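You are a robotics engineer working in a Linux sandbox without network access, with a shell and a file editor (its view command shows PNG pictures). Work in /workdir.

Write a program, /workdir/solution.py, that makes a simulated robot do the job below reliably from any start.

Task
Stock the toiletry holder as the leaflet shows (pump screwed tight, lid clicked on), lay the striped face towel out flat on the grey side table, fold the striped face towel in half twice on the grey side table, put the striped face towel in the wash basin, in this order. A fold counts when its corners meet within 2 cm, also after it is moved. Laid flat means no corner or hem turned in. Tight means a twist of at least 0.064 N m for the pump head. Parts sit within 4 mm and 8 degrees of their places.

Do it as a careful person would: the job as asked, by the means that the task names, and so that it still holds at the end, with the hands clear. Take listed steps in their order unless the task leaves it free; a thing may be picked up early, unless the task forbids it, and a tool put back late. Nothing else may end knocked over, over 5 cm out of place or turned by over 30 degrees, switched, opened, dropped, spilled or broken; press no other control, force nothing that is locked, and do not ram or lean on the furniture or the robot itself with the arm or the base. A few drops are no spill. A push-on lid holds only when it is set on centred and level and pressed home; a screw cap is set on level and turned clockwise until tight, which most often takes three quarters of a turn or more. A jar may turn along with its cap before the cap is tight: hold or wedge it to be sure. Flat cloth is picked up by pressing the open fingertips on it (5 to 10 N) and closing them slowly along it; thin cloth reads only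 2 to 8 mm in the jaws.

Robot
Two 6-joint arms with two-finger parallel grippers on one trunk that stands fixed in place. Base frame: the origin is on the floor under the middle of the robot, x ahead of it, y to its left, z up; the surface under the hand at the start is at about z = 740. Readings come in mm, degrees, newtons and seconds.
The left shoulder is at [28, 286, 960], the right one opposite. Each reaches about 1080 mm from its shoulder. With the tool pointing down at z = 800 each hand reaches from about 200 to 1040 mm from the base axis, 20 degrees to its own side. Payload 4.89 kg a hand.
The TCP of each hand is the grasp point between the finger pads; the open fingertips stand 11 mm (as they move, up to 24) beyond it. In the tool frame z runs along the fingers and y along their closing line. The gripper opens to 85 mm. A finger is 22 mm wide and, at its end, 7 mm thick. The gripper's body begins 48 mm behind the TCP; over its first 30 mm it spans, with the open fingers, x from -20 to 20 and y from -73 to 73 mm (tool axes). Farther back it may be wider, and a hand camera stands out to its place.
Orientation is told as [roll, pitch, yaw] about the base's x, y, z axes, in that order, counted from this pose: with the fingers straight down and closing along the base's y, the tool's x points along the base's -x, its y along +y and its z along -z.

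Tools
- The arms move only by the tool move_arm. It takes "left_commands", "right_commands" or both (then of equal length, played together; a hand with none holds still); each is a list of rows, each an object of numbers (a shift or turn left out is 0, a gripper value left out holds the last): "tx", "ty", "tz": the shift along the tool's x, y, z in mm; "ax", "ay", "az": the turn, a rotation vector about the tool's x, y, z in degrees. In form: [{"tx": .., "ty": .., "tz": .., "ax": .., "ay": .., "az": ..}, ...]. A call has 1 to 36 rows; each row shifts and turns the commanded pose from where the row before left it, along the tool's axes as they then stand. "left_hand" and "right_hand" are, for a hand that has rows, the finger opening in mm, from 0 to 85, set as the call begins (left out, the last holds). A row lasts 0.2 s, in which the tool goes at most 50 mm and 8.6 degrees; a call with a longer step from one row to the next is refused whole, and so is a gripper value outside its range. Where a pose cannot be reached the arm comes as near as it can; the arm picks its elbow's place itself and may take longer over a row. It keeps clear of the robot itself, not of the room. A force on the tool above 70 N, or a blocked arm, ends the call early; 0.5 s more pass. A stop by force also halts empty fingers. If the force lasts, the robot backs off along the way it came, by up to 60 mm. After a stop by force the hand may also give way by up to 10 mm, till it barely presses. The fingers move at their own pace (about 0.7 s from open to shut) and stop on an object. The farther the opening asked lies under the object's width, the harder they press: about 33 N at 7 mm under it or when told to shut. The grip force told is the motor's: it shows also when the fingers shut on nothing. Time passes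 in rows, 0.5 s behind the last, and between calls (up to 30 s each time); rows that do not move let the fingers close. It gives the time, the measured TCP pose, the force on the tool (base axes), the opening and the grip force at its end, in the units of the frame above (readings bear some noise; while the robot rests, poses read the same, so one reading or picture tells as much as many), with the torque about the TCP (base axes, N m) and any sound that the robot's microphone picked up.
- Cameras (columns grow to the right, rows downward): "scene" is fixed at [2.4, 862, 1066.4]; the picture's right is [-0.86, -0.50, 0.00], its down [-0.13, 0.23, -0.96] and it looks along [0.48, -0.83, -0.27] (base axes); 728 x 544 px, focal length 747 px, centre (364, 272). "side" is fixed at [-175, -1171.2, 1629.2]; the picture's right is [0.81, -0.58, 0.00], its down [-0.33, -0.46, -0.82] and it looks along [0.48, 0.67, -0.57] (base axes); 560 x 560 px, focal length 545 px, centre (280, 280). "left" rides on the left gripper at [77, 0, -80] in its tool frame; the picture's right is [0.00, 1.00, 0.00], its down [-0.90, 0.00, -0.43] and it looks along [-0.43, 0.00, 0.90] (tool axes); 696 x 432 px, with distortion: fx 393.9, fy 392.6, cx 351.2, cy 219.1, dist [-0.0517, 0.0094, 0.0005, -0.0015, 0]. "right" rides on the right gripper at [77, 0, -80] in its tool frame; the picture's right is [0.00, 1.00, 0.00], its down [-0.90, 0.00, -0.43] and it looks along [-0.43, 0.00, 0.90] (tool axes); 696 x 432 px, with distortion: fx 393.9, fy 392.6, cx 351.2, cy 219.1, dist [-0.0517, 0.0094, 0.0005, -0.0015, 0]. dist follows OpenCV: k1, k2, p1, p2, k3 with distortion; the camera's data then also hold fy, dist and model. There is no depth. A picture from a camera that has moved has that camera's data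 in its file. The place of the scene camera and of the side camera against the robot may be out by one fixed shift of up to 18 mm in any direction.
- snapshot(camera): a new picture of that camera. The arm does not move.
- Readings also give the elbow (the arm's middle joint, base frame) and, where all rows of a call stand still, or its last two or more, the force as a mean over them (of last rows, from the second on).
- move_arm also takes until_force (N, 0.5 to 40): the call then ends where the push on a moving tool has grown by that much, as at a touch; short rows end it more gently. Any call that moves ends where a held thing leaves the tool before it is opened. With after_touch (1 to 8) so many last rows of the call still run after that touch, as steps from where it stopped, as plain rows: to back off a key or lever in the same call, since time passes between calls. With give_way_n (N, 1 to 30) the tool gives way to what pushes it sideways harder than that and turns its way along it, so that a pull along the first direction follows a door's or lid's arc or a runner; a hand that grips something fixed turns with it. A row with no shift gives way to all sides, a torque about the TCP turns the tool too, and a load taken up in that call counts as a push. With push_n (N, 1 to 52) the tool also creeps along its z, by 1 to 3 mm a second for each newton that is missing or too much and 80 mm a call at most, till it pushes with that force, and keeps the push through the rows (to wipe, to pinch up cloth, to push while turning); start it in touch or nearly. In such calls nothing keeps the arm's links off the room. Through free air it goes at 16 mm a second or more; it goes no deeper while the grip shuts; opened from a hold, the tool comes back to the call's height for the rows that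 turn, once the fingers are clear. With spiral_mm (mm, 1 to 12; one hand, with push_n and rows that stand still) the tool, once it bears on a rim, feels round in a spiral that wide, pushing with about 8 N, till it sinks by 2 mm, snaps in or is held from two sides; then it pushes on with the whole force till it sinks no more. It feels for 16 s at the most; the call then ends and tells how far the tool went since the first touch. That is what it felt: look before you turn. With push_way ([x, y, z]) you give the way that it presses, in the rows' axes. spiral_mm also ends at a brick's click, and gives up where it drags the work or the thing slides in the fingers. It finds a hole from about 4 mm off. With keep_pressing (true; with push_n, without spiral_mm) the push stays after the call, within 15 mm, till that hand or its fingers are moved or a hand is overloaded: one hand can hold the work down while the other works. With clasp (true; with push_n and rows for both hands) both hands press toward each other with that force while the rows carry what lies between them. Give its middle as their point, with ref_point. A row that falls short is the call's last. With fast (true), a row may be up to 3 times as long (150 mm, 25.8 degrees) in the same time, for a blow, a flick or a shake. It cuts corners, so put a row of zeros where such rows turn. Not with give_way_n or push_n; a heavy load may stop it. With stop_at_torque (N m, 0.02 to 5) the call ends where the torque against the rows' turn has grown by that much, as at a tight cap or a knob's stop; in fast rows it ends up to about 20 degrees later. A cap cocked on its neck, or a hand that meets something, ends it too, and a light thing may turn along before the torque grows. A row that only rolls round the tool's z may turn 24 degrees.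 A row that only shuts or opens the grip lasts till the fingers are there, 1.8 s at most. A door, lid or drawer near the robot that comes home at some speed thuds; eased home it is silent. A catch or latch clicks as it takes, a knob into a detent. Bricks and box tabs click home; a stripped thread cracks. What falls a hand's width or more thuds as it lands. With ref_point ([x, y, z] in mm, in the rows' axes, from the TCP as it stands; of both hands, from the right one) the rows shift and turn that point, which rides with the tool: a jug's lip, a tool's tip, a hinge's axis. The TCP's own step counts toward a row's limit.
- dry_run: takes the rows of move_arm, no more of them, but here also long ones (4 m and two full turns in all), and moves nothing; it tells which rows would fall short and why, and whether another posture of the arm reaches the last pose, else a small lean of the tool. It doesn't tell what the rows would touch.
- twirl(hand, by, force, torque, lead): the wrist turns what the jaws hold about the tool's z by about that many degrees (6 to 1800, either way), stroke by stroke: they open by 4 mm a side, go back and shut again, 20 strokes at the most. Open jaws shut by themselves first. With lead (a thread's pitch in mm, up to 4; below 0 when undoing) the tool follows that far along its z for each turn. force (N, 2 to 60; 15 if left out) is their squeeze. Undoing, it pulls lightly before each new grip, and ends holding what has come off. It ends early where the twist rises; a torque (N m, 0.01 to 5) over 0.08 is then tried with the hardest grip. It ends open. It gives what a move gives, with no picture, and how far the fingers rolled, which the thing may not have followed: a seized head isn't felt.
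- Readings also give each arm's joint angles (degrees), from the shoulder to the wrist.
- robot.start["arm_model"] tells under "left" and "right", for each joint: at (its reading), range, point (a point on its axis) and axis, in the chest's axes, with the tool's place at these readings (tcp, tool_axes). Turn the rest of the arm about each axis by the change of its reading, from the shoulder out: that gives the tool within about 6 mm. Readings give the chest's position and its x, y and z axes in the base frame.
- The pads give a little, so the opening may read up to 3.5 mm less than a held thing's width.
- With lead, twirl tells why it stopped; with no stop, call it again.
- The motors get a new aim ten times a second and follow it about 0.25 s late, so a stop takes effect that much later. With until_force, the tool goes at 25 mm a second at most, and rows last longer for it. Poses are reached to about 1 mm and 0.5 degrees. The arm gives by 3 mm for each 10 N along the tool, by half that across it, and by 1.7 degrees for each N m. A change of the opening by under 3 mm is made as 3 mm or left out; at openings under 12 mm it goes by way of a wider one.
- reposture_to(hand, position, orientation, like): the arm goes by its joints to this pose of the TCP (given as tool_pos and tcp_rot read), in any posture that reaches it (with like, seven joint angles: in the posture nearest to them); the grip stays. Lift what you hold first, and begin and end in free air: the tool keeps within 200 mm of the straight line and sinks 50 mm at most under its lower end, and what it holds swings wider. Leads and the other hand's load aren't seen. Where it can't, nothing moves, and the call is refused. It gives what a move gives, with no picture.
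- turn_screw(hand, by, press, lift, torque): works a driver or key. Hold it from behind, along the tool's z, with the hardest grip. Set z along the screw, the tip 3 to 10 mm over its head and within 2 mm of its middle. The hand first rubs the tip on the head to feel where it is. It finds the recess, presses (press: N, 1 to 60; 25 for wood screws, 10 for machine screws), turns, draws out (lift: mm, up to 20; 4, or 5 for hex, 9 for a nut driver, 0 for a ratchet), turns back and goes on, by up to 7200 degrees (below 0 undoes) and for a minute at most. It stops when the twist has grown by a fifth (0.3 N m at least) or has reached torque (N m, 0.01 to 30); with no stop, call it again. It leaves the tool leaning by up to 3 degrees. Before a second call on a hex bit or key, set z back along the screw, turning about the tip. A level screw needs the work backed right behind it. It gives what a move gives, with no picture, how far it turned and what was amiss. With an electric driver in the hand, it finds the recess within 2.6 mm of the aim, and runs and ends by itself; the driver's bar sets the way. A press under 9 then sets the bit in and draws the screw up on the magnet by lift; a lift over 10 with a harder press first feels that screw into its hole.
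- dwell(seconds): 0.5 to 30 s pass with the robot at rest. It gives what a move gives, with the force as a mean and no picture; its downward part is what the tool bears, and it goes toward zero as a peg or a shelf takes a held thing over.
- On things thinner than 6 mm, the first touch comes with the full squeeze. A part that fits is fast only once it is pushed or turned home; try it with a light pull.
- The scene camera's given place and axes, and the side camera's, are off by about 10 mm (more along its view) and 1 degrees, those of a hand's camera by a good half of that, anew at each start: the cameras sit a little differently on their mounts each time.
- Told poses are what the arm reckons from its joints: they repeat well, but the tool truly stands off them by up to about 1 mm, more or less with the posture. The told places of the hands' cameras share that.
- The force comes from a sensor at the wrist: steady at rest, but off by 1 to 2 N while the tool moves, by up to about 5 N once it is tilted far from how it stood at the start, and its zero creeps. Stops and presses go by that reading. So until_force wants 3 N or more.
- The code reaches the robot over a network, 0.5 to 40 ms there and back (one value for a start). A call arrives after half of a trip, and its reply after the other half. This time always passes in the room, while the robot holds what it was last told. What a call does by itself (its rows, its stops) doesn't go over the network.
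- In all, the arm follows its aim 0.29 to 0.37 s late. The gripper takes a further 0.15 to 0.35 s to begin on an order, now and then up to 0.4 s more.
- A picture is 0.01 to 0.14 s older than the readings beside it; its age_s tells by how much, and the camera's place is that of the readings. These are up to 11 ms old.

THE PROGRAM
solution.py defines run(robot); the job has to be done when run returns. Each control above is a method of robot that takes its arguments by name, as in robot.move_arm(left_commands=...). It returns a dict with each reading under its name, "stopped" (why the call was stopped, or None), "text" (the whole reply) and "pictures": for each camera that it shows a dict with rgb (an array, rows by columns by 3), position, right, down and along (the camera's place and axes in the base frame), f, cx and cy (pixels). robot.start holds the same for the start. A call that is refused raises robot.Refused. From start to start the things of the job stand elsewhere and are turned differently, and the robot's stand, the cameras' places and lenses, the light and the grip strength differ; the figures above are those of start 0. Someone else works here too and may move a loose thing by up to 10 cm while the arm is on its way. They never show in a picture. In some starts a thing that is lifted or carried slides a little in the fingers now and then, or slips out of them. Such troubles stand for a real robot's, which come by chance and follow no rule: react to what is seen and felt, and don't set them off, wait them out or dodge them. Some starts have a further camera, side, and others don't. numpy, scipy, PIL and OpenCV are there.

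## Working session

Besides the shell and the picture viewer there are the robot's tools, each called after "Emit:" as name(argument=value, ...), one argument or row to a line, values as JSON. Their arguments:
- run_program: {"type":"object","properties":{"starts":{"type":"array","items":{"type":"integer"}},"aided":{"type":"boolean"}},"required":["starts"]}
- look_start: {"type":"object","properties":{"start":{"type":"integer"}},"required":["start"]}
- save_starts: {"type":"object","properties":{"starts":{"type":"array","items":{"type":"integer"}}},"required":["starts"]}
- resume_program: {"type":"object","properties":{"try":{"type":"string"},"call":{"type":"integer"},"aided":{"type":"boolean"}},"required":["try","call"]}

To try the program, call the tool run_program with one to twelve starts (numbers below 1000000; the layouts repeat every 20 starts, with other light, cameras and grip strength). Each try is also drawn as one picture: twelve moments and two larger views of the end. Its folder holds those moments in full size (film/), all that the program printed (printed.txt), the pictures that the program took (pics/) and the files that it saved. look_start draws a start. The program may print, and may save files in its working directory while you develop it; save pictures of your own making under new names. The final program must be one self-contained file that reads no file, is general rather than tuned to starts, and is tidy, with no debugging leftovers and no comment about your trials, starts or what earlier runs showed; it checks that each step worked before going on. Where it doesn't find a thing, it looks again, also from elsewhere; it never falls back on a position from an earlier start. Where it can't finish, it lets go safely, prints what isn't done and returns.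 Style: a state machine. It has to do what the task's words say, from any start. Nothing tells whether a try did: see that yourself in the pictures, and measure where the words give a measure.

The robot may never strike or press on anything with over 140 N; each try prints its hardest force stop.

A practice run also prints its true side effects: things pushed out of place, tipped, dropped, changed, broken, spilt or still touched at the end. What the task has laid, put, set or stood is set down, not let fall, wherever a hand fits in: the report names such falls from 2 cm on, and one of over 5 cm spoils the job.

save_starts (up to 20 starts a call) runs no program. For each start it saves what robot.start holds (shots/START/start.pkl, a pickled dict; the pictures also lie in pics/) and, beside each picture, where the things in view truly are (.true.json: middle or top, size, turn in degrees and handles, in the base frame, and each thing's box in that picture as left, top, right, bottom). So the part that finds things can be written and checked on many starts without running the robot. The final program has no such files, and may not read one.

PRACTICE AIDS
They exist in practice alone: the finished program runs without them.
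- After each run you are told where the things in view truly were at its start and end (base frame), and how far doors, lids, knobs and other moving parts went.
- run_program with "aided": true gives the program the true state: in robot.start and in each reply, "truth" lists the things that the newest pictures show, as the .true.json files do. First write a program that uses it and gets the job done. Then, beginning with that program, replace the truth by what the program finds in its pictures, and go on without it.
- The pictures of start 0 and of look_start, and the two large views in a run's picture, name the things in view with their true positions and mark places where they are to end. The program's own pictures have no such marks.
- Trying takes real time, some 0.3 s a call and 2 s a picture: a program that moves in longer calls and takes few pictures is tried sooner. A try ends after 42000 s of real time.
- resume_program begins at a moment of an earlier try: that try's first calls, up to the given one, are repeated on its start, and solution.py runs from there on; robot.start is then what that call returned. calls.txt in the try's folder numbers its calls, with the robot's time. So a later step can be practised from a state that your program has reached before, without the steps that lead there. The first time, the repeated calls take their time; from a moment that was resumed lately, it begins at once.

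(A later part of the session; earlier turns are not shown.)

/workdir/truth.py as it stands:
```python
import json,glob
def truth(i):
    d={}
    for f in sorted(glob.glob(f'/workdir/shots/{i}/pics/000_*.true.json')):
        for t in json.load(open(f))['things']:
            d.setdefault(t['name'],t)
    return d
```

```bash
cd /workdir; mkdir -p src; cat > src/base.py <<'E'
import math
import numpy as np
import cv2
from scipy.spatial.transform import Rotation

DOWN = np.diag([-1.0, 1.0, -1.0])

def rot(axis, deg):
    return Rotation.from_rotvec(np.radians(deg) * np.asarray(axis, float) / np.linalg.norm(axis)).as_matrix()
def rz(d): return rot([0,0,1],d)
def ry(d): return rot([0,1,0],d)
def rx(d): return rot([1,0,0],d)
def from_rpy(rpy):
    return Rotation.from_euler('xyz', rpy, degrees=True).as_matrix() @ DOWN
def to_rpy(R):
    return Rotation.from_matrix(R @ DOWN).as_euler('xyz', degrees=True)

class Bot:
    def __init__(s, robot):
        s.r = robot; s.last = robot.start
    def pose(s, h):
        return np.array(s.last[h+'_tool_pos'], float), from_rpy(s.last[h+'_tcp_rot'])
    def rows(s, h, p, R, step=45, turn=8, frm=None):
        p0, R0 = frm or s.pose(h)
        rv = Rotation.from_matrix(R0.T @ R).as_rotvec()
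        n = max(1, int(math.ceil(max(np.linalg.norm(p - p0) / step, np.degrees(np.linalg.norm(rv)) / turn))))
        out = []
        for i in range(n):
            Ri = R0 @ Rotation.from_rotvec(rv * i / n).as_matrix()
            t = Ri.T @ (p - p0) / n
            a = np.degrees(rv) / n
            out.append(dict(zip(('tx','ty','tz','ax','ay','az'), map(float, (*t, *a)))))
        return out
    def call(s, **k):
        s.last = s.r.move_arm(**k); return s.last
    def go(s, h, p, R=None, hand=None, step=45, turn=8, **k):
        if R is None: R = s.pose(h)[1]
        rows = s.rows(h, np.array(p, float), R, step, turn)
        for i in range(0, len(rows), 36):
            kk = dict(k); kk[h+'_commands'] = rows[i:i+36]
            if hand is not None: kk[h+'_hand'] = hand
            s.call(**kk)
            if s.last['stopped']: break
        return s.last
    def snap(s, c):
        r = s.r.snapshot(camera=c)
        return r
E
cat > src/x1.py <<'E'
import time,pickle
def run(robot):
    b=Bot(robot)
    T={t['name']:t for t in robot.start['truth']} if isinstance(robot.start['truth'],list) else robot.start['truth']
    print(type(robot.start['truth']), list(T))
    def look(h,target,dist,yaw,pitch):
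        R=rz(yaw)@ry(pitch)@DOWN
        al=R@np.array([-0.43,0,0.9]); al/=np.linalg.norm(al)
        p=np.array(target)-dist*al-R@np.array([77,0,-80])
        t=time.time()
        r=b.go(h,p,R)
        print(p.round(),time.time()-t,r['text'],list(r['pictures']))
        t=time.time()
        r=b.snap(h); print(time.time()-t, r.keys(), r['text'])
    look('right',[810,-130,880],330,0,-25)
    look('right',[830,-40,930],200,0,-25)
    look('right',[830,-220,930],200,0,-25)
    look('right',[780,-40,830],200,0,-25)
    look('right',[780,-220,830],200,0,-25)
    b.go('right',[500,-350,1050],DOWN)
    look('left',[458,225,746],380,0,20)
    look('left',[591,197,760],220,0,20)
    look('left',[420,200,760],220,0,20)
    look('left',[400,320,770],220,0,0)
    look('left',[400,230,770],180,0,0)
    look('left',[330,170,770],220,0,20)
    look('left',[502,-110,760],380,0,20)
E
cat src/base.py src/x1.py > solution.py
```

```text
(no output)
```

Emit:
run_program(
  starts=[0],
  aided=true,
)

```text
start 0: the program ran to its end; ended at 22 s after 25 calls; force stops 0; side effects: none; picture: runs/002_start0/film.png
truly, at the start (base frame, mm): toiletry holder middle [591.0, 197.0, 763.0], turned 98.0 degrees; body wash bottle middle [424.0, 360.0, 786.0], turned 135.0 degrees; soap dish middle [434.0, 147.0, 755.0], turned -93.0 degrees; guest soap middle [347.0, 311.0, 757.0], turned -93.0 degrees; sipping beaker middle [315.0, 124.0, 781.0], turned 3.0 degrees; pump head middle [396.0, 232.0, 764.0], turned 104.0 degrees; spout lid middle [338.0, 231.0, 761.0], turned -93.0 degrees; striped face towel middle [502.0, -110.0, 763.0], its own corners [[585.0, -27.0, 743.0], [505.0, -152.0, 742.0], [535.0, -220.0, 743.0], [437.0, 30.0, 746.0]], 28% lying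 open; grey side table top [610.0, -120.0, 740.0], turned -90.0 degrees; basin top [445.0, -445.0, 744.0], turned -93.0 degrees; bed bath leaflet middle [828.0, -127.0, 873.0], turned -94.0 degrees; pump stand middle [438.0, 232.0, 771.0], turned -93.0 degrees; toiletry board middle [458.0, 225.0, 743.0], turned -93.0 degrees; wash basin middle [445.0, -445.0, 765.0], turned -93.0 degrees; green school t-shirt middle [778.0, 244.0, 772.0], its own corners (two of the hem, then the upper outer ends) [[699.0, 240.0, 741.0], [771.0, 248.0, 741.0], [827.0, 146.0, 741.0], [723.0, 321.0, 741.0]], the middle of its top edge [862.0, 221.0, 745.0], 20% lying open
truly, at the end (base frame, mm): toiletry holder middle [591.0, 197.0, 763.0], turned 98.0 degrees; body wash bottle middle [424.0, 360.0, 786.0], turned 135.0 degrees; soap dish middle [434.0, 147.0, 755.0], turned -93.0 degrees; guest soap middle [347.0, 311.0, 757.0], turned -93.0 degrees; sipping beaker middle [315.0, 124.0, 781.0], turned 3.0 degrees; pump head middle [396.0, 232.0, 764.0], turned 104.0 degrees; spout lid middle [338.0, 231.0, 761.0], turned -93.0 degrees; striped face towel middle [502.0, -110.0, 763.0], its own corners [[585.0, -27.0, 743.0], [505.0, -152.0, 742.0], [535.0, -220.0, 743.0], [437.0, 30.0, 746.0]], 28% lying open; grey side table top [610.0, -120.0, 740.0], turned -90.0 degrees; basin top [445.0, -445.0, 744.0], turned -93.0 degrees; wash basin middle [445.0, -445.0, 765.0], turned -93.0 degrees; bed bath leaflet middle [828.0, -127.0, 873.0], turned -94.0 degrees; pump stand middle [438.0, 232.0, 771.0], turned -93.0 degrees; toiletry board middle [458.0, 225.0, 743.0], turned -93.0 degrees
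truly, parts that move: art kit box right side turns from 90 (shut) to 0 (open) degrees: 0 at the start, 0 to 0 on the way, 0 at the end
eft_tcp_rot: [0.0, 0.0, 0.5]
left_ft_force: [-0.1, -0.1, 0.4]
left_moment: [0.01, -0.01, 0.0]
left_grip_width: 85.1
left_grip_force: 0.0
left_joint angles: [9.1, 0.3, 0.0, 137.4, 137.7, 90.0, 9.6]
left_elbow: [61.2, 412.9, 1384.9]
right_tool_pos: [499.3, -348.7, 1049.6]
right_tcp_rot: [0.0, -0.1, -0.2]
right_ft_force: [0.8, -0.2, 0.1]
right_moment: [0.04, 0.1, -0.03]
right_grip_width: 85.1
right_grip_force: 0.0
right_joint angles: [-8.3, -7.8, 0.0, 111.0, 103.3, 90.0, -8.1]
right_elbow: [4.0, -405.2, 1380.8]
left joints allow a turn about the tool's z of: [180.0, -160.0]
chest position: [-0.1, 0.1, 960.1]
chest axes: [[1.0, -0.0001, 0.0], [0.0001, 1.0, 0.0], [0.0, 0.0, 1.0]] []
2.784062147140503 dict_keys(['stopped', 'text', 'taken', 'truth', 'pictures']) taken
[354. 170. 887.] 4.1551642417907715 time: 19.6
left_tool_pos: [353.4, 170.8, 887.5]
left_tcp_rot: [0.1, 19.8, -0.1]
left_ft_force: [-0.1, -0.1, -0.3]
left_moment: [0.04, 0.0, -0.03]
left_grip_width: 85.1
left_grip_force: 0.0
left_joint angles: [16.4, 3.1, 0.0, 124.0, 108.0, 84.7, 15.3]
left_elbow: [80.0, 406.9, 1384.1]
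right_tool_pos: [499.4, -348.7, 1049.6]
right_tcp_rot: [0.0, -0.1, -0.2]
right_ft_force: [0.7, -0.1, 0.5]
right_moment: [0.03, 0.08, -0.04]
right_grip_width: 85.1
right_grip_force: 0.1
right_joint angles: [-8.3, -7.8, 0.0, 111.0, 103.3, 90.0, -8.1]
right_elbow: [4.0, -405.2, 1380.8]
left joints allow a turn about the tool's z of: [190.0, -160.0]
chest position: [0.0, 0.1, 960.1]
chest axes: [[1.0, 0.0, -0.0001], [0.0, 1.0, 0.0], [0.0001, 0.0, 1.0]] []
1.5471830368041992 dict_keys(['stopped', 'text', 'taken', 'truth', 'pictures']) taken
[ 510. -110. 1037.] 7.278392314910889 time: 22.1
left_tool_pos: [510.2, -109.7, 1036.4]
left_tcp_rot: [0.1, 19.9, -0.1]
left_ft_force: [0.0, 0.0, -0.5]
left_moment: [0.03, 0.02, -0.02]
left_grip_width: 85.1
left_grip_force: 0.2
left_joint angles: [34.6, 36.3, 0.0, 55.1, 74.7, 78.9, 32.9]
left_elbow: [263.0, 271.1, 1302.1]
right_tool_pos: [499.3, -348.6, 1049.7]
right_tcp_rot: [0.0, -0.1, -0.2]
right_ft_force: [0.7, 0.1, 0.4]
right_moment: [0.0, 0.09, -0.03]
right_grip_width: 85.1
right_grip_force: 0.1
right_joint angles: [-8.3, -7.8, 0.0, 111.0, 103.3, 89.9, -8.1]
right_elbow: [4.0, -405.2, 1380.8]
left joints allow a turn about the tool's z of: [200.0, -140.0]
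chest position: [-0.1, 0.1, 960.1]
chest axes: [[1.0, -0.0001, 0.0], [0.0001, 1.0, 0.0], [0.0, 0.0, 1.0]] []
1.6996345520019531 dict_keys(['stopped', 'text', 'taken', 'truth', 'pictures']) taken
```

```bash
cd /workdir; ls -R runs/002_start0; cat runs/002_start0/calls.txt | cut -c1-200 | head -8; cat > mont.py <<'E'
import sys,cv2,numpy as np
# mont.py out cols scale files...
out,cols,sc=sys.argv[1],int(sys.argv[2]),float(sys.argv[3])
ims=[]
for f in sys.argv[4:]:
    i=cv2.imread(f); i=cv2.resize(i,None,fx=sc,fy=sc,interpolation=cv2.INTER_AREA if sc<1 else cv2.INTER_CUBIC)
    cv2.putText(i,'/'.join(f.split('/')[-3:]).replace('/pics','')[:-4],(3,12),0,0.4,(255,255,0),1)
    ims.append(i)
H=max(i.shape[0] for i in ims);W=max(i.shape[1] for i in ims)
rows=(len(ims)+cols-1)//cols
M=np.zeros((rows*H,cols*W,3),np.uint8)
for k,i in enumerate(ims): M[k//cols*H:k//cols*H+i.shape[0],k%cols*W:k%cols*W+i.shape[1]]=i
cv2.imwrite(out,M)
E
```

```text
runs/002_start0:
calls.txt
film
film.png
pics
printed.txt
solution.py

runs/002_start0/film:
00_0s.png
01_0s.png
02_7s.png
03_7s.png
04_7s.png
05_12s.png
06_12s.png
07_18s.png
08_18s.png
09_18s.png
10_22s.png
11_22s.png

runs/002_start0/pics:
000_left.json
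000_left.png
000_right.json
000_right.png
000_scene.json
000_scene.png
000_side.json
000_side.png
002_right.json
002_right.png
004_right.json
004_right.png
006_right.json
006_right.png
009_right.json
009_right.png
011_right.json
011_right.png
015_left.json
015_left.png
017_left.json
017_left.png
019_left.json
019_left.png
021_left.json
021_left.png
024_left.json
024_left.png
026_left.json
026_left.png
028_left.json
028_left.png
1 1.6 s move_arm
2 1.6 s snapshot
3 3.1 s move_arm
4 3.1 s snapshot
5 4.8 s move_arm
6 4.8 s snapshot
7 6.7 s move_arm
8 6.7 s snapshot
```

```bash
cd /workdir; P=runs/002_start0/pics; python3 - <<'E'
import cv2,numpy as np
P='runs/002_start0/pics/'
ims=[cv2.rotate(cv2.imread(P+f'{n}_right.png'),cv2.ROTATE_180) for n in ('004','006','009','011')]
cv2.imwrite('v/a.png',np.vstack([np.hstack(ims[:2]),np.hstack(ims[2:])]))
cv2.imwrite('v/c.png',cv2.resize(cv2.rotate(cv2.imread(P+'002_right.png'),cv2.ROTATE_180),None,fx=2,fy=2,interpolation=cv2.INTER_CUBIC))
E
python3 mont.py v/b.png 2 1 $P/0{15,17,19,21,24,26}_left.png
```

```text
(no output)
```

View /workdir/v/a.png

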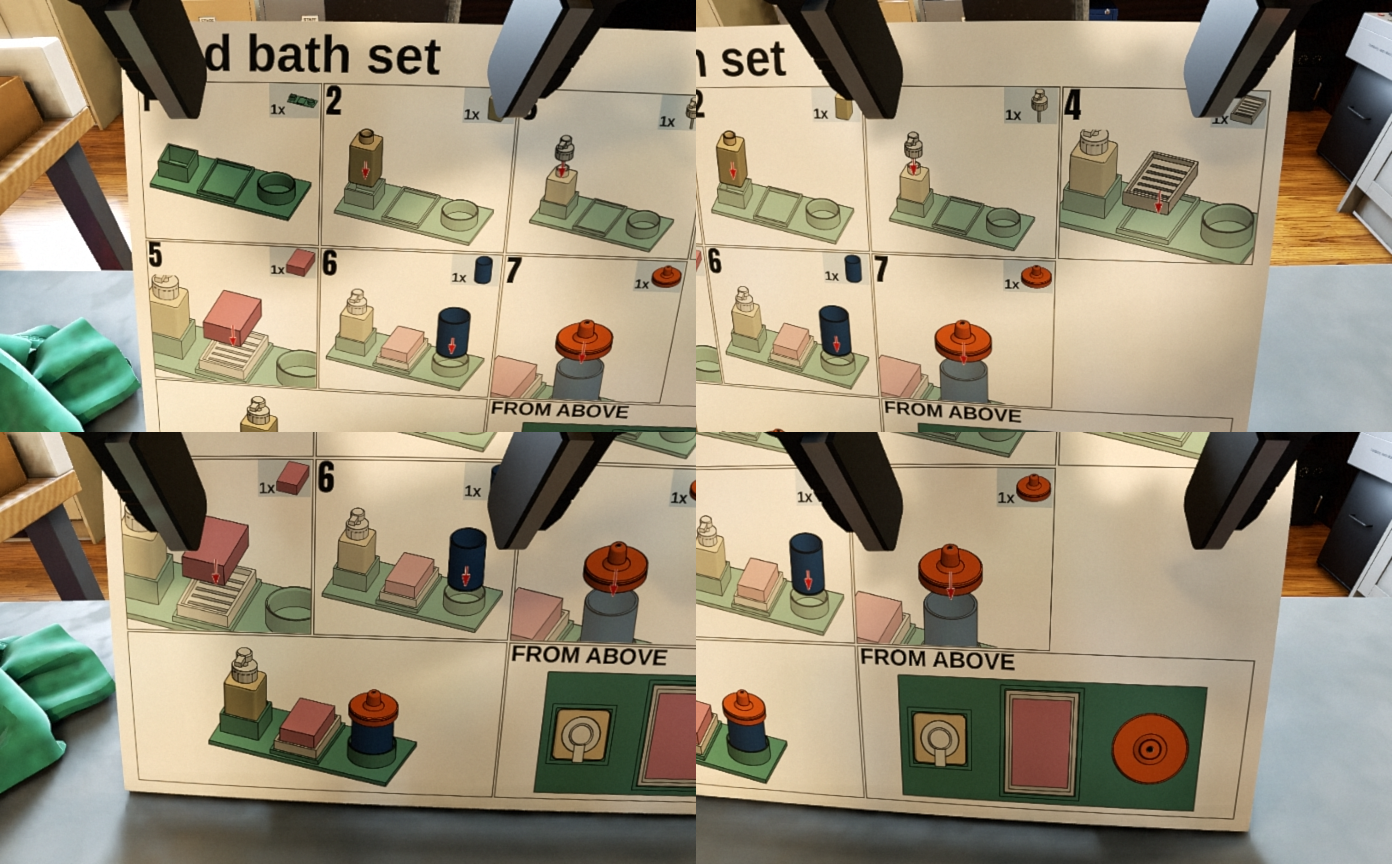

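View /workdir/v/b.png

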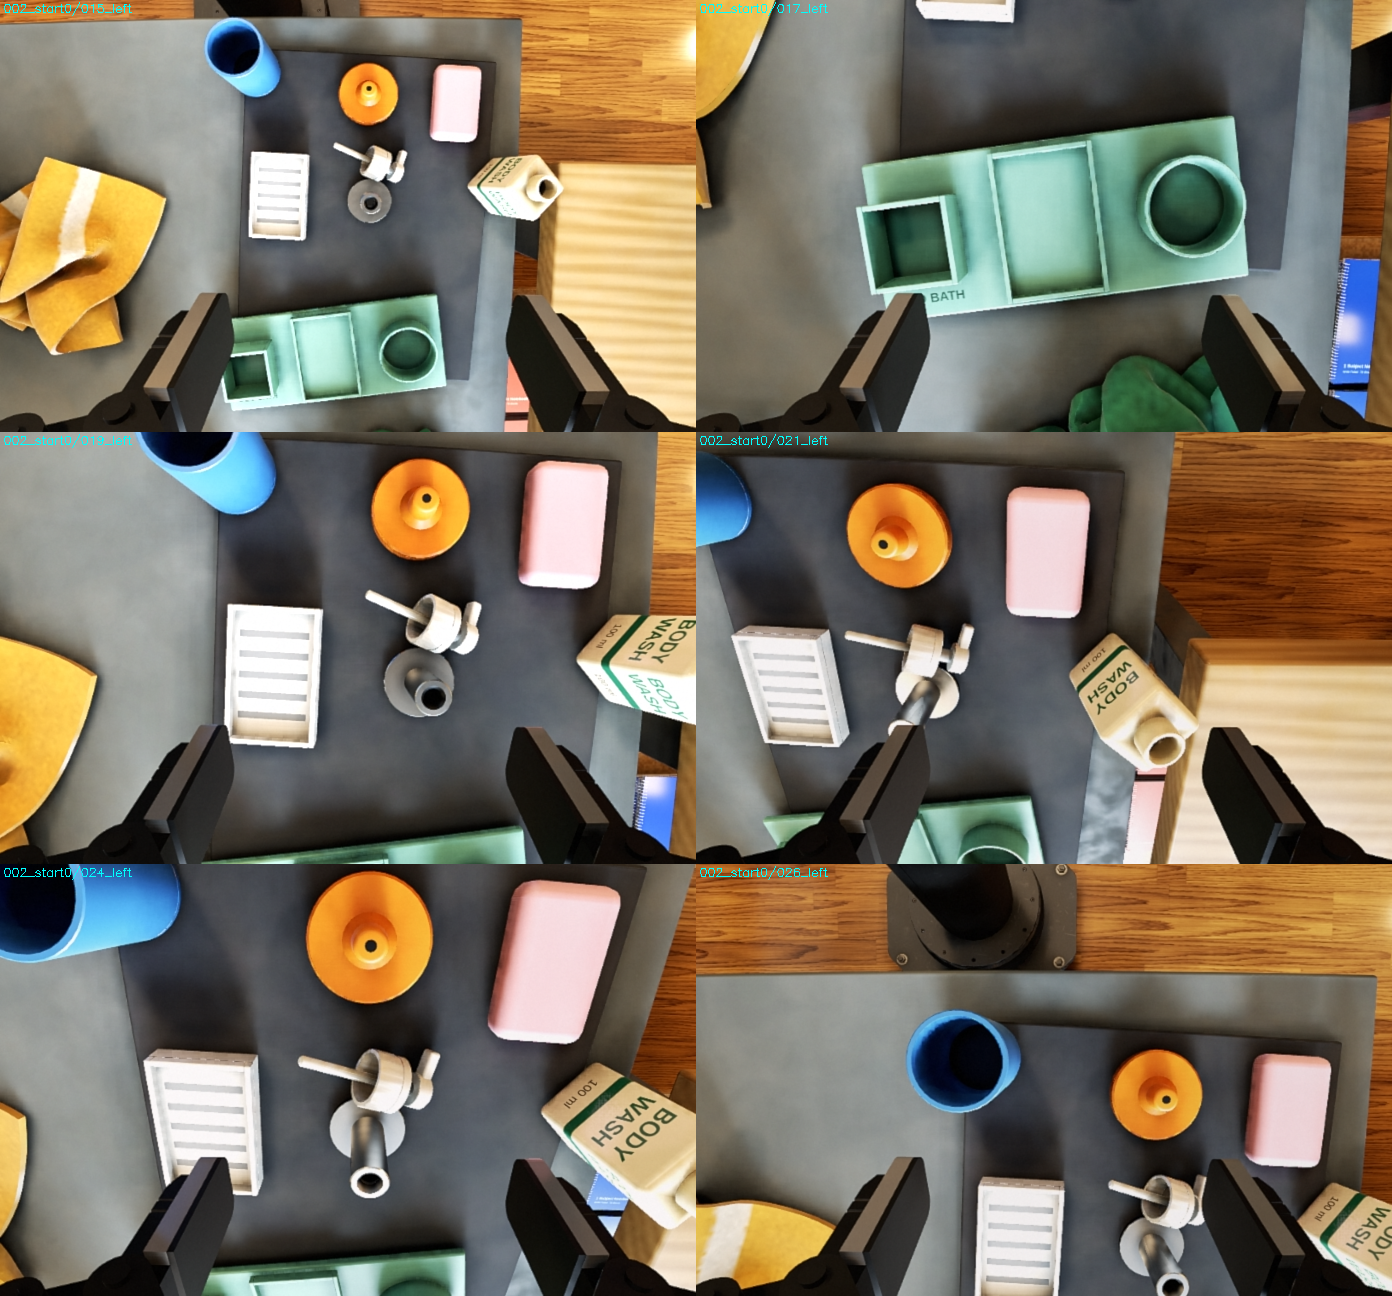

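```bash
cd /workdir; python3 - <<'E'
from truth import *
import numpy as np,pickle,cv2
for i in range(20):
    t=truth(i)['striped face towel']; c=np.array(t['centre'])
    s=pickle.load(open(f'shots/{i}/start.pkl','rb'))
    print(i,[(np.array(k)-[c[0],c[1],740]).astype(int).tolist() for k in t['own_corners']], np.round(s['left_tool_pos']),np.round(s['right_tool_pos']),round(s['pictures']['left']['f']),s['pictures']['left']['rgb'].shape[:2],'side' in s['pictures'])
E
python3 mont.py v/a.png 4 0.5 $(for i in $(seq 0 19); do echo shots/$i/pics/000_left.png; done)
```

```text
0 [[83, 83, 3], [3, -42, 2], [33, -110, 3], [-65, 140, 6]] [ 535.  169. 1060.] [ 636. -278. 1033.] 394 (432, 696) True
1 [[64, 113, 3], [-4, -45, 2], [41, -112, 3], [-93, 126, 6]] [ 660.  285. 1064.] [ 575. -350. 1033.] 394 (432, 696) True
2 [[82, 76, 3], [-4, -51, 2], [32, -115, 3], [-80, 128, 6]] [ 493.  363. 1071.] [ 573. -181. 1056.] 394 (432, 696) True
3 [[74, 102, 3], [1, -44, 2], [50, -102, 6], [-61, 145, 6]] [ 611.  295. 1033.] [ 652. -164.  998.] 394 (432, 696) True
4 [[70, 106, 3], [-1, -51, 2], [42, -110, 3], [-91, 128, 6]] [718. 284. 999.] [ 540. -152. 1086.] 394 (432, 696) True
5 [[74, 97, 3], [-3, -47, 2], [33, -115, 3], [-81, 137, 6]] [ 497.  396. 1067.] [ 549. -113. 1021.] 394 (432, 696) True
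6 [[64, 109, 3], [-3, -50, 2], [43, -110, 3], [-84, 133, 6]] [ 516.  468. 1045.] [ 580. -132. 1080.] 394 (432, 696) True
7 [[57, 110, 3], [-4, -48, 2], [44, -111, 3], [-89, 126, 6]] [ 681.  388. 1046.] [ 586. -234. 1079.] 394 (432, 696) True
8 [[71, 105, 3], [-6, -46, 2], [39, -110, 3], [-89, 131, 6]] [ 501.  251. 1094.] [ 538. -156. 1091.] 394 (432, 696) True
9 [[58, 109, 3], [-4, -48, 2], [43, -112, 3], [-88, 132, 6]] [ 586.  368. 1005.] [ 549. -114. 1072.] 394 (432, 696) True
10 [[77, 101, 3], [5, -48, 2], [29, -110, 3], [-67, 148, 6]] [ 588.  474. 1050.] [ 560.  -31. 1055.] 394 (432, 696) True
11 [[64, 113, 3], [-4, -46, 2], [41, -112, 3], [-93, 126, 6]] [ 525.  387. 1079.] [ 548. -117.  993.] 394 (432, 696) True
12 [[70, 107, 3], [-7, -45, 2], [27, -115, 3], [-84, 120, 6]] [ 627.  376. 1080.] [ 665. -208. 1024.] 394 (432, 696) True
13 [[63, 107, 3], [-2, -45, 2], [43, -107, 3], [-91, 125, 6]] [ 495.  263. 1055.] [ 585. -215.  996.] 394 (432, 696) True
14 [[63, 111, 3], [-4, -48, 2], [38, -112, 3], [-93, 128, 6]] [ 481.  350. 1086.] [641. -85. 990.] 394 (432, 696) True
15 [[75, 97, 3], [2, -45, 2], [36, -107, 7], [-63, 137, 6]] [ 569.  350. 1000.] [ 633. -193.  992.] 394 (432, 696) True
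16 [[60, 113, 3], [-4, -47, 2], [38, -114, 3], [-86, 130, 6]] [592. 470. 988.] [ 589. -126. 1049.] 394 (432, 696) True
17 [[63, 112, 3], [-3, -47, 2], [38, -112, 3], [-93, 128, 6]] [ 578.  392. 1063.] [ 638. -250. 1092.] 394 (432, 696) True
18 [[70, 106, 3], [-4, -51, 2], [32, -115, 3], [-84, 129, 6]] [ 674.  280. 1002.] [ 513. -227. 1078.] 394 (432, 696) True
19 [[79, 95, 3], [-6, -48, 2], [31, -118, 3], [-83, 132, 6]] [646. 462. 995.] [ 548. -120.  995.] 394 (432, 696) True
```

View /workdir/v/a.png

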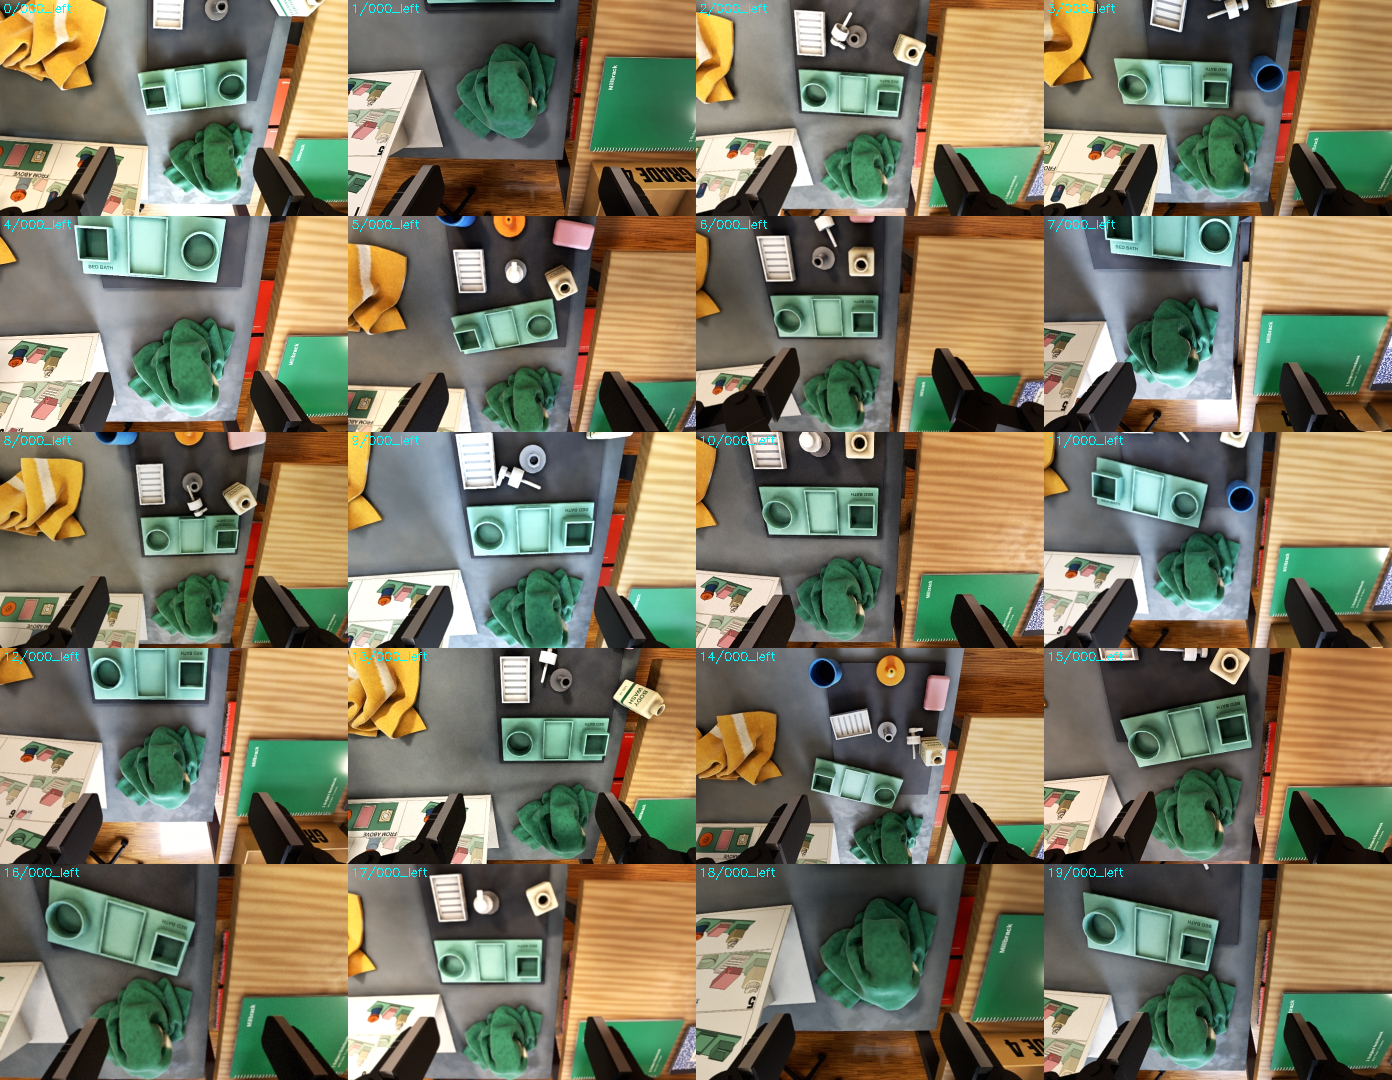

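View /workdir/runs/002_start0/pics/028_left.png

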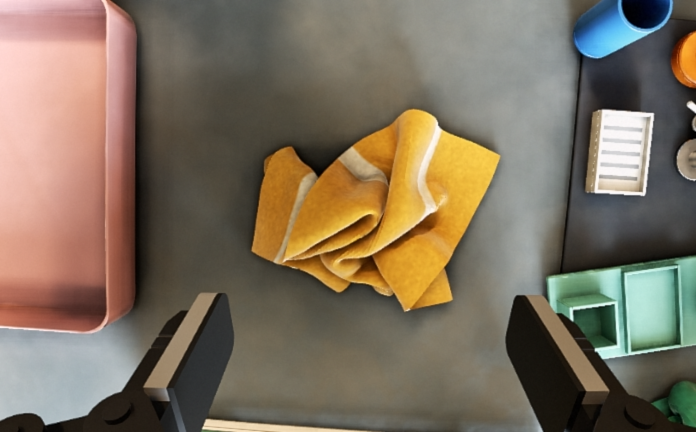

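```bash
cd /workdir; cat > /tmp/a.py <<'E'
exec(open('src/base.py').read())
import pickle
np.set_printoptions(suppress=True,precision=3,linewidth=200)
for i in range(20):
    s=pickle.load(open(f'shots/{i}/start.pkl','rb'))
    o=[i]
    for h in ('left','right'):
        R=from_rpy(s[h+'_tcp_rot']);p=np.array(s[h+'_tool_pos']);c=s['pictures'][h]
        o+=[(R.T@(c['position']-p)).round(1),(R.T@c['along']).round(2),c['f'],c['cx'],s[h+'_grip_width']]
    c=s['pictures']['scene']
    print(*o,c['position'].round(),round(c['f']),s['pictures']['left']['dist'][:2])
E
python3 /tmp/a.py; python3 mont.py v/a.png 2 1 shots/6/pics/000_left.png shots/6/pics/000_right.png shots/5/pics/000_left.png shots/14/pics/000_left.png
```

```text
0 [ 77.4  -0.6 -79.7] [-0.43 -0.    0.9 ] 393.9 351.2 85.1 [ 76.2   0.2 -80.2] [-0.43 -0.    0.9 ] 393.9 351.2 85.1 [   2.  862. 1066.] 747 [-0.052  0.009]
1 [ 77.9   0.5 -79.8] [-0.43 -0.    0.9 ] 393.9 351.2 85.2 [ 75.7  -0.8 -78.9] [-0.43 -0.    0.9 ] 393.9 351.2 85.2 [   40. -1113.  1144.] 657 [-0.052  0.009]
2 [ 76.7   1.  -80. ] [-0.43 -0.    0.9 ] 393.9 351.2 85.1 [ 77.5  -0.5 -80. ] [-0.43 -0.    0.9 ] 393.9 351.2 85.1 [ 149. -964. 1340.] 650 [-0.052  0.009]
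3 [ 77.   -0.8 -79.8] [-0.43  0.    0.9 ] 393.9 351.2 85.3 [ 76.6   0.7 -79.9] [-0.43  0.    0.9 ] 393.9 351.2 85.3 [   78. -1342.  1120.] 747 [-0.052  0.009]
4 [ 78.    0.3 -79.7] [-0.43 -0.    0.9 ] 393.9 351.2 85.3 [ 76.1  -0.7 -79.6] [-0.43 -0.    0.9 ] 393.9 351.2 85.3 [ 141. -958. 1339.] 537 [-0.052  0.009]
5 [ 77.3   0.4 -80.1] [-0.43  0.    0.9 ] 393.9 351.2 85.2 [ 76.6  -0.9 -80. ] [-0.43  0.    0.9 ] 393.9 351.2 85.2 [ -181. -1119.  1354.] 747 [-0.052  0.009]
6 [ 78.8   0.7 -79.2] [-0.43  0.    0.9 ] 393.9 351.2 85.2 [ 77.2  -0.6 -80. ] [-0.43  0.    0.9 ] 393.9 351.2 85.2 [ 109. -949. 1076.] 617 [-0.052  0.009]
7 [ 77.5  -0.4 -79.9] [-0.43 -0.    0.9 ] 393.9 351.2 85.0 [ 75.9   0.6 -80. ] [-0.43 -0.    0.9 ] 393.9 351.2 85.0 [  304. -1134.  1112.] 537 [-0.052  0.009]
8 [ 76.   -0.1 -79.6] [-0.43 -0.    0.9 ] 393.9 351.2 85.3 [ 77.8   0.7 -79.8] [-0.43 -0.    0.9 ] 393.9 351.2 85.3 [ -93. 1087. 1469.] 747 [-0.052  0.009]
9 [ 76.9   0.9 -79.9] [-0.43  0.    0.9 ] 393.9 351.2 85.3 [ 77.2  -1.1 -79.9] [-0.43 -0.    0.9 ] 393.9 351.2 85.3 [ 130. -944. 1154.] 627 [-0.052  0.009]
10 [ 77.4   0.7 -79.5] [-0.43 -0.    0.9 ] 393.9 351.2 85.3 [ 76.9  -0.6 -80. ] [-0.43 -0.    0.9 ] 393.9 351.2 85.3 [-374. 1426. 1628.] 747 [-0.052  0.009]
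11 [ 76.    0.  -79.7] [-0.43 -0.    0.9 ] 393.9 351.2 85.2 [ 77.8   0.1 -79.9] [-0.43 -0.    0.9 ] 393.9 351.2 85.2 [  89. -938. 1208.] 603 [-0.052  0.009]
12 [ 76.7  -0.8 -79.5] [-0.43 -0.    0.9 ] 393.9 351.2 85.2 [ 77.    1.4 -80. ] [-0.43 -0.    0.9 ] 393.9 351.2 85.2 [ -87. 1150. 1490.] 747 [-0.052  0.009]
13 [ 76.1   0.4 -79.8] [-0.43 -0.    0.9 ] 393.9 351.2 85.1 [ 78.1   0.4 -80.1] [-0.43 -0.    0.9 ] 393.9 351.2 85.1 [ -59. -850. 1323.] 531 [-0.052  0.009]
14 [ 77.4   0.8 -79.7] [-0.43 -0.    0.9 ] 393.9 351.2 85.2 [ 76.8  -1.1 -79.6] [-0.43  0.    0.9 ] 393.9 351.2 85.2 [  342. -1003.  1197.] 545 [-0.052  0.009]
15 [ 75.9   0.  -80. ] [-0.43 -0.    0.9 ] 393.9 351.2 85.3 [ 78.2   0.  -79.8] [-0.43  0.    0.9 ] 393.9 351.2 85.3 [  219. -1071.  1215.] 544 [-0.052  0.009]
16 [ 77.7   1.1 -79.5] [-0.43 -0.    0.9 ] 393.9 351.2 85.0 [ 76.6  -1.3 -79.9] [-0.43 -0.    0.9 ] 393.9 351.2 85.0 [ -64.  933. 1164.] 739 [-0.052  0.009]
17 [ 77.8   0.1 -79.9] [-0.43  0.    0.9 ] 393.9 351.2 85.1 [ 76.   -0.5 -80.2] [-0.43  0.    0.9 ] 393.9 351.2 85.1 [  -45. -1229.  1414.] 747 [-0.052  0.009]
18 [ 76.3   0.6 -79.6] [-0.43 -0.    0.9 ] 393.9 351.2 85.2 [ 77.6  -0.3 -79.8] [-0.43  0.    0.9 ] 393.9 351.2 85.2 [   85. -1094.  1102.] 656 [-0.052  0.009]
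19 [ 76.6   0.3 -79.8] [-0.43 -0.    0.9 ] 393.9 351.2 85.2 [ 78.   -0.3 -79.9] [-0.43 -0.    0.9 ] 393.9 351.2 85.2 [ 123.  961. 1256.] 653 [-0.052  0.009]
```

View /workdir/v/a.png

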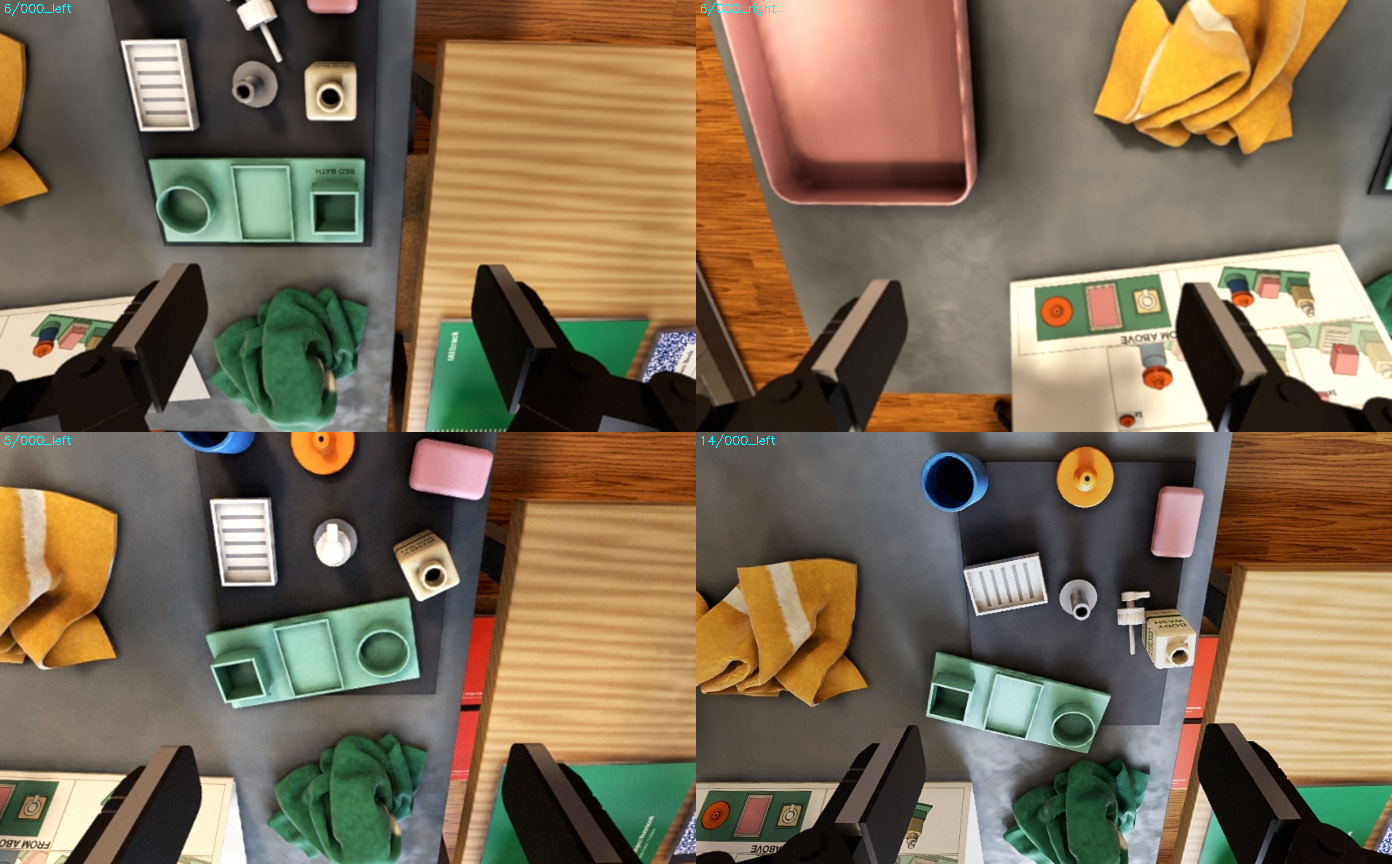

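```bash
cd /workdir
cat > src/dev.py <<'E'

import json as _json, time as _time, pickle as _pickle
class Rec:
    """development only: logs calls and replies"""
    def __init__(s, robot):
        s._r = robot; s.start = robot.start; s.Refused = robot.Refused; s.n = 0
        s.f = open('log.jsonl', 'w'); s._w('start', {}, robot.start, 0)
    def _w(s, name, k, r, dt):
        d = {a: b for a, b in r.items() if a not in ('pictures',)}
        d['cams'] = {c: {a: np.asarray(b).tolist() for a, b in p.items() if a != 'rgb'} for c, p in r.get('pictures', {}).items()}
        s.f.write(_json.dumps(dict(n=s.n, name=name, args=k, dt=dt, reply=d), default=lambda o: np.asarray(o).tolist()) + '\n'); s.f.flush()
    def __getattr__(s, name):
        def f(**k):
            t = _time.time(); s.n += 1
            r = getattr(s._r, name)(**k); s._w(name, k, r, _time.time() - t); return r
        return f
def tru(r):
    return {t['name']: t for t in r['truth']}
E
cat > src/base.py <<'E'
import math
import numpy as np
import cv2
from scipy.spatial.transform import Rotation
np.set_printoptions(suppress=True,precision=1,linewidth=200)
DOWN = np.diag([-1.0, 1.0, -1.0])

def rot(axis, deg):
    return Rotation.from_rotvec(np.radians(deg) * np.asarray(axis, float) / np.linalg.norm(axis)).as_matrix()
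def rz(d): return rot([0,0,1],d)
def ry(d): return rot([0,1,0],d)
def rx(d): return rot([1,0,0],d)
def from_rpy(rpy):
    return Rotation.from_euler('xyz', rpy, degrees=True).as_matrix() @ DOWN
def to_rpy(R):
    return Rotation.from_matrix(R @ DOWN).as_euler('xyz', degrees=True)
def A(*a): return np.array(a,float)
ZERO=dict(tx=0.0)
class Bot:
    def __init__(s, robot):
        s.r = robot; s.last = robot.start
        if 'left_tool_pos' not in s.last: s.last=robot.dwell(seconds=0.5)
    def pose(s, h):
        return np.array(s.last[h+'_tool_pos'], float), from_rpy(s.last[h+'_tcp_rot'])
    def call(s, **k):
        s.last = s.r.move_arm(**k); return s.last
    def path(s, step=45, turn=8, opts={}, **ways):
        """ways: hand -> list of (p,R)"""
        cur={h:s.pose(h) for h in ways}; out={h:[] for h in ways}
        for j in range(len(next(iter(ways.values())))):
            n=1; seg={}
            for h,w in ways.items():
                p0,R0=cur[h]; p,R=w[j]; p=np.array(p,float); R=R0 if R is None else R
                rv=Rotation.from_matrix(R0.T@R).as_rotvec()
                n=max(n,int(math.ceil(max(np.linalg.norm(p-p0)/step,np.degrees(np.linalg.norm(rv))/turn))))
                seg[h]=(p0,R0,p,rv); cur[h]=(p,R)
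            for h,(p0,R0,p,rv) in seg.items():
                for i in range(n):
                    Ri=R0@Rotation.from_rotvec(rv*i/n).as_matrix()
                    out[h].append(dict(zip(('tx','ty','tz','ax','ay','az'),map(float,(*(Ri.T@(p-p0)/n),*(np.degrees(rv)/n))))))
        N=len(next(iter(out.values())))
        for i in range(0,N,36):
            s.call(**{h+'_commands':r[i:i+36] for h,r in out.items()},**opts)
            if s.last['stopped']: break
        return s.last
    def go(s, h, p, R=None, hand=None, step=45, turn=8, **k):
        if hand is not None: k[h+'_hand']=hand
        return s.path(step,turn,k,**{h:[(p,R)]})
    def still(s,h,n=1,hand=None,**k):
        if hand is not None: k[h+'_hand']=hand
        return s.call(**{h+'_commands':[ZERO]*n},**k)
    def snap(s, c):
        s.pic = s.r.snapshot(camera=c)
        return s.pic
    def show(s,tag,*hs):
        r=s.last
        print(tag,r['stopped'] or '',*[f"{h[0]} {np.array(r[h+'_tool_pos'])} F{np.array(r[h+'_ft_force'])} w{r[h+'_grip_width']}" for h in hs])
E
cat > src/x2.py <<'E'
def corners(r):
    t=tru(r)['striped face towel']; print('   corners',np.array(t['own_corners']).astype(int).tolist(),t['lies_open'],t['top_z'])
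    return np.array(t['own_corners'])
def pinch(b,h,p,yaw,w=36):
    R=rz(yaw)@DOWN
    b.go(h,[p[0],p[1],830],R,hand=w)
    b.go(h,[p[0],p[1],775],R)
    b.go(h,[p[0],p[1],750],R,step=5,until_force=4); b.show('touch',h)
    b.still(h,4,push_n=7); b.show('push',h)
    b.still(h,8,hand=0,push_n=7); b.show('shut',h)
def run(robot):
    robot=Rec(robot); b=Bot(robot)
    c=corners(robot.start)
    pinch(b,'left',c[3]+[8,-20,0],20)
    pinch(b,'right',c[2]+[-12,18,0],20)
    b.snap('left');b.snap('right')
    x=480;y=-100
    b.path(left=[([x,y+115,900],DOWN),([x,y+120,1090],DOWN)],right=[([x,y-115,900],DOWN),([x,y-120,1090],DOWN)],step=30)
    b.show('up','left','right')
    corners(b.snap('scene'));b.snap('side');b.snap('left');b.snap('right')
    for d in (125,130,135,140):
        b.path(left=[([x,y+d,1090],DOWN)],right=[([x,y-d,1090],DOWN)]); b.show('wide','left','right')
    corners(b.snap('scene'));b.snap('side');b.snap('left');b.snap('right')
E
cat src/base.py src/dev.py src/x2.py > solution.py
```

```text
(no output)
```

Emit:
run_program(
  starts=[0],
  aided=true,
)

```text
start 0: the program ran to its end; ended at 26 s after 25 calls; force stops 0; side effects: wc towel is still touched; picture: runs/003_start0/film.png
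truly, at the start (base frame, mm): toiletry holder middle [591.0, 197.0, 763.0], turned 98.0 degrees; body wash bottle middle [424.0, 360.0, 786.0], turned 135.0 degrees; soap dish middle [434.0, 147.0, 755.0], turned -93.0 degrees; guest soap middle [347.0, 311.0, 757.0], turned -93.0 degrees; sipping beaker middle [315.0, 124.0, 781.0], turned 3.0 degrees; pump head middle [396.0, 232.0, 764.0], turned 104.0 degrees; spout lid middle [338.0, 231.0, 761.0], turned -93.0 degrees; striped face towel middle [502.0, -110.0, 763.0], its own corners [[585.0, -27.0, 743.0], [505.0, -152.0, 742.0], [535.0, -220.0, 743.0], [437.0, 30.0, 746.0]], 28% lying open; grey side table top [610.0, -120.0, 740.0], turned -90.0 degrees; basin top [445.0, -445.0, 744.0], turned -93.0 degrees; bed bath leaflet middle [828.0, -127.0, 873.0], turned -94.0 degrees; pump stand middle [438.0, 232.0, 771.0], turned -93.0 degrees; toiletry board middle [458.0, 225.0, 743.0], turned -93.0 degrees; wash basin middle [445.0, -445.0, 765.0], turned -93.0 degrees; green school t-shirt middle [778.0, 244.0, 772.0], its own corners (two of the hem, then the upper outer ends) [[699.0, 240.0, 741.0], [771.0, 248.0, 741.0], [827.0, 146.0, 741.0], [723.0, 321.0, 741.0]], the middle of its top edge [862.0, 221.0, 745.0], 20% lying open
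truly, at the end (base frame, mm): toiletry holder middle [591.0, 197.0, 763.0], turned 98.0 degrees; body wash bottle middle [424.0, 360.0, 786.0], turned 135.0 degrees; soap dish middle [434.0, 147.0, 755.0], turned -93.0 degrees; guest soap middle [347.0, 311.0, 757.0], turned -93.0 degrees; sipping beaker middle [315.0, 124.0, 781.0], turned 3.0 degrees; pump head middle [396.0, 232.0, 764.0], turned 104.0 degrees; spout lid middle [338.0, 231.0, 761.0], turned -93.0 degrees; striped face towel middle [480.0, -9.0, 850.0], its own corners [[443.0, 119.0, 854.0], [490.0, -107.0, 743.0], [488.0, -108.0, 762.0], [479.0, 45.0, 1055.0]], 28% lying open; grey side table top [610.0, -120.0, 740.0], turned -90.0 degrees; basin top [445.0, -445.0, 744.0], turned -93.0 degrees; pump stand middle [438.0, 232.0, 771.0], turned -93.0 degrees; toiletry board middle [458.0, 225.0, 743.0], turned -93.0 degrees; wash basin middle [445.0, -445.0, 765.0], turned -93.0 degrees; bed bath leaflet middle [828.0, -127.0, 873.0], turned -94.0 degrees
truly, parts that move: art kit box right side turns from 90 (shut) to 0 (open) degrees: 0 at the start, 0 to 0 on the way, 0 at the end
   corners [[585, -27, 743], [505, -152, 742], [535, -220, 743], [437, 30, 746]] 0.28 805.0
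touch stopped in row 4 (left hand): the force on the tool changed by as much as was asked; the commanded pose now lies on the row's line, as far along as the tool got l [445.7  10.  766.1] F[-0.7  0.   2.5] w35.6
push  l [445.6  10.2 765.7] F[-1.3  0.1  7. ] w36.0
shut  l [445.9   9.5 767. ] F[-0.4 -1.4  7.5] w4.0
touch stopped in row 3 (right hand): the force on the tool changed by as much as was asked; the commanded pose now lies on the row's line, as far along as the tool got r [ 523.8 -201.5  775.3] F[-0.2 -0.9  5.2] w36.4
push  r [ 523.8 -201.5  774.8] F[-0.2 -0.6  6.6] w36.7
shut  r [ 523.8 -200.9  772.2] F[0.7 0.2 6.1] w0.0
up  l [ 480.4   19.6 1088.8] F[-0.6  0.1 -0.4] w4.0 r [ 478.8 -219.7 1087.6] F[ 0.4 -0.7  0.1] w0.0
   corners [[449, 65, 845], [496, -120, 743], [494, -122, 762], [480, 25, 1054]] 0.29 1074.0
wide  l [ 479.4   25.1 1089.5] F[-0.1 -0.4 -0.2] w4.0 r [ 479.7 -225.2 1089.5] F[0.8 0.1 0.1] w0.0
wide  l [ 480.6   29.2 1090.2] F[-0.5 -0.2 -0.6] w4.0 r [ 480.1 -230.1 1090.2] F[0.9 0.6 0.1] w0.0
wide  l [ 480.3   35.8 1089.9] F[-0.5 -0.5 -0.1] w4.0 r [ 480.5 -234.8 1089.4] F[ 0.9 -0.5  0.1] w0.0
wide  l [ 480.1   39.8 1090. ] F[ 0.  -0.4  0.2] w4.0 r [ 479.9 -240.  1090.2] F[0.8 0.3 0.4] w0.0
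   corners [[438, 105, 852], [490, -107, 743], [488, -108, 762], [479, 45, 1055]] 0.29 1075.0
```

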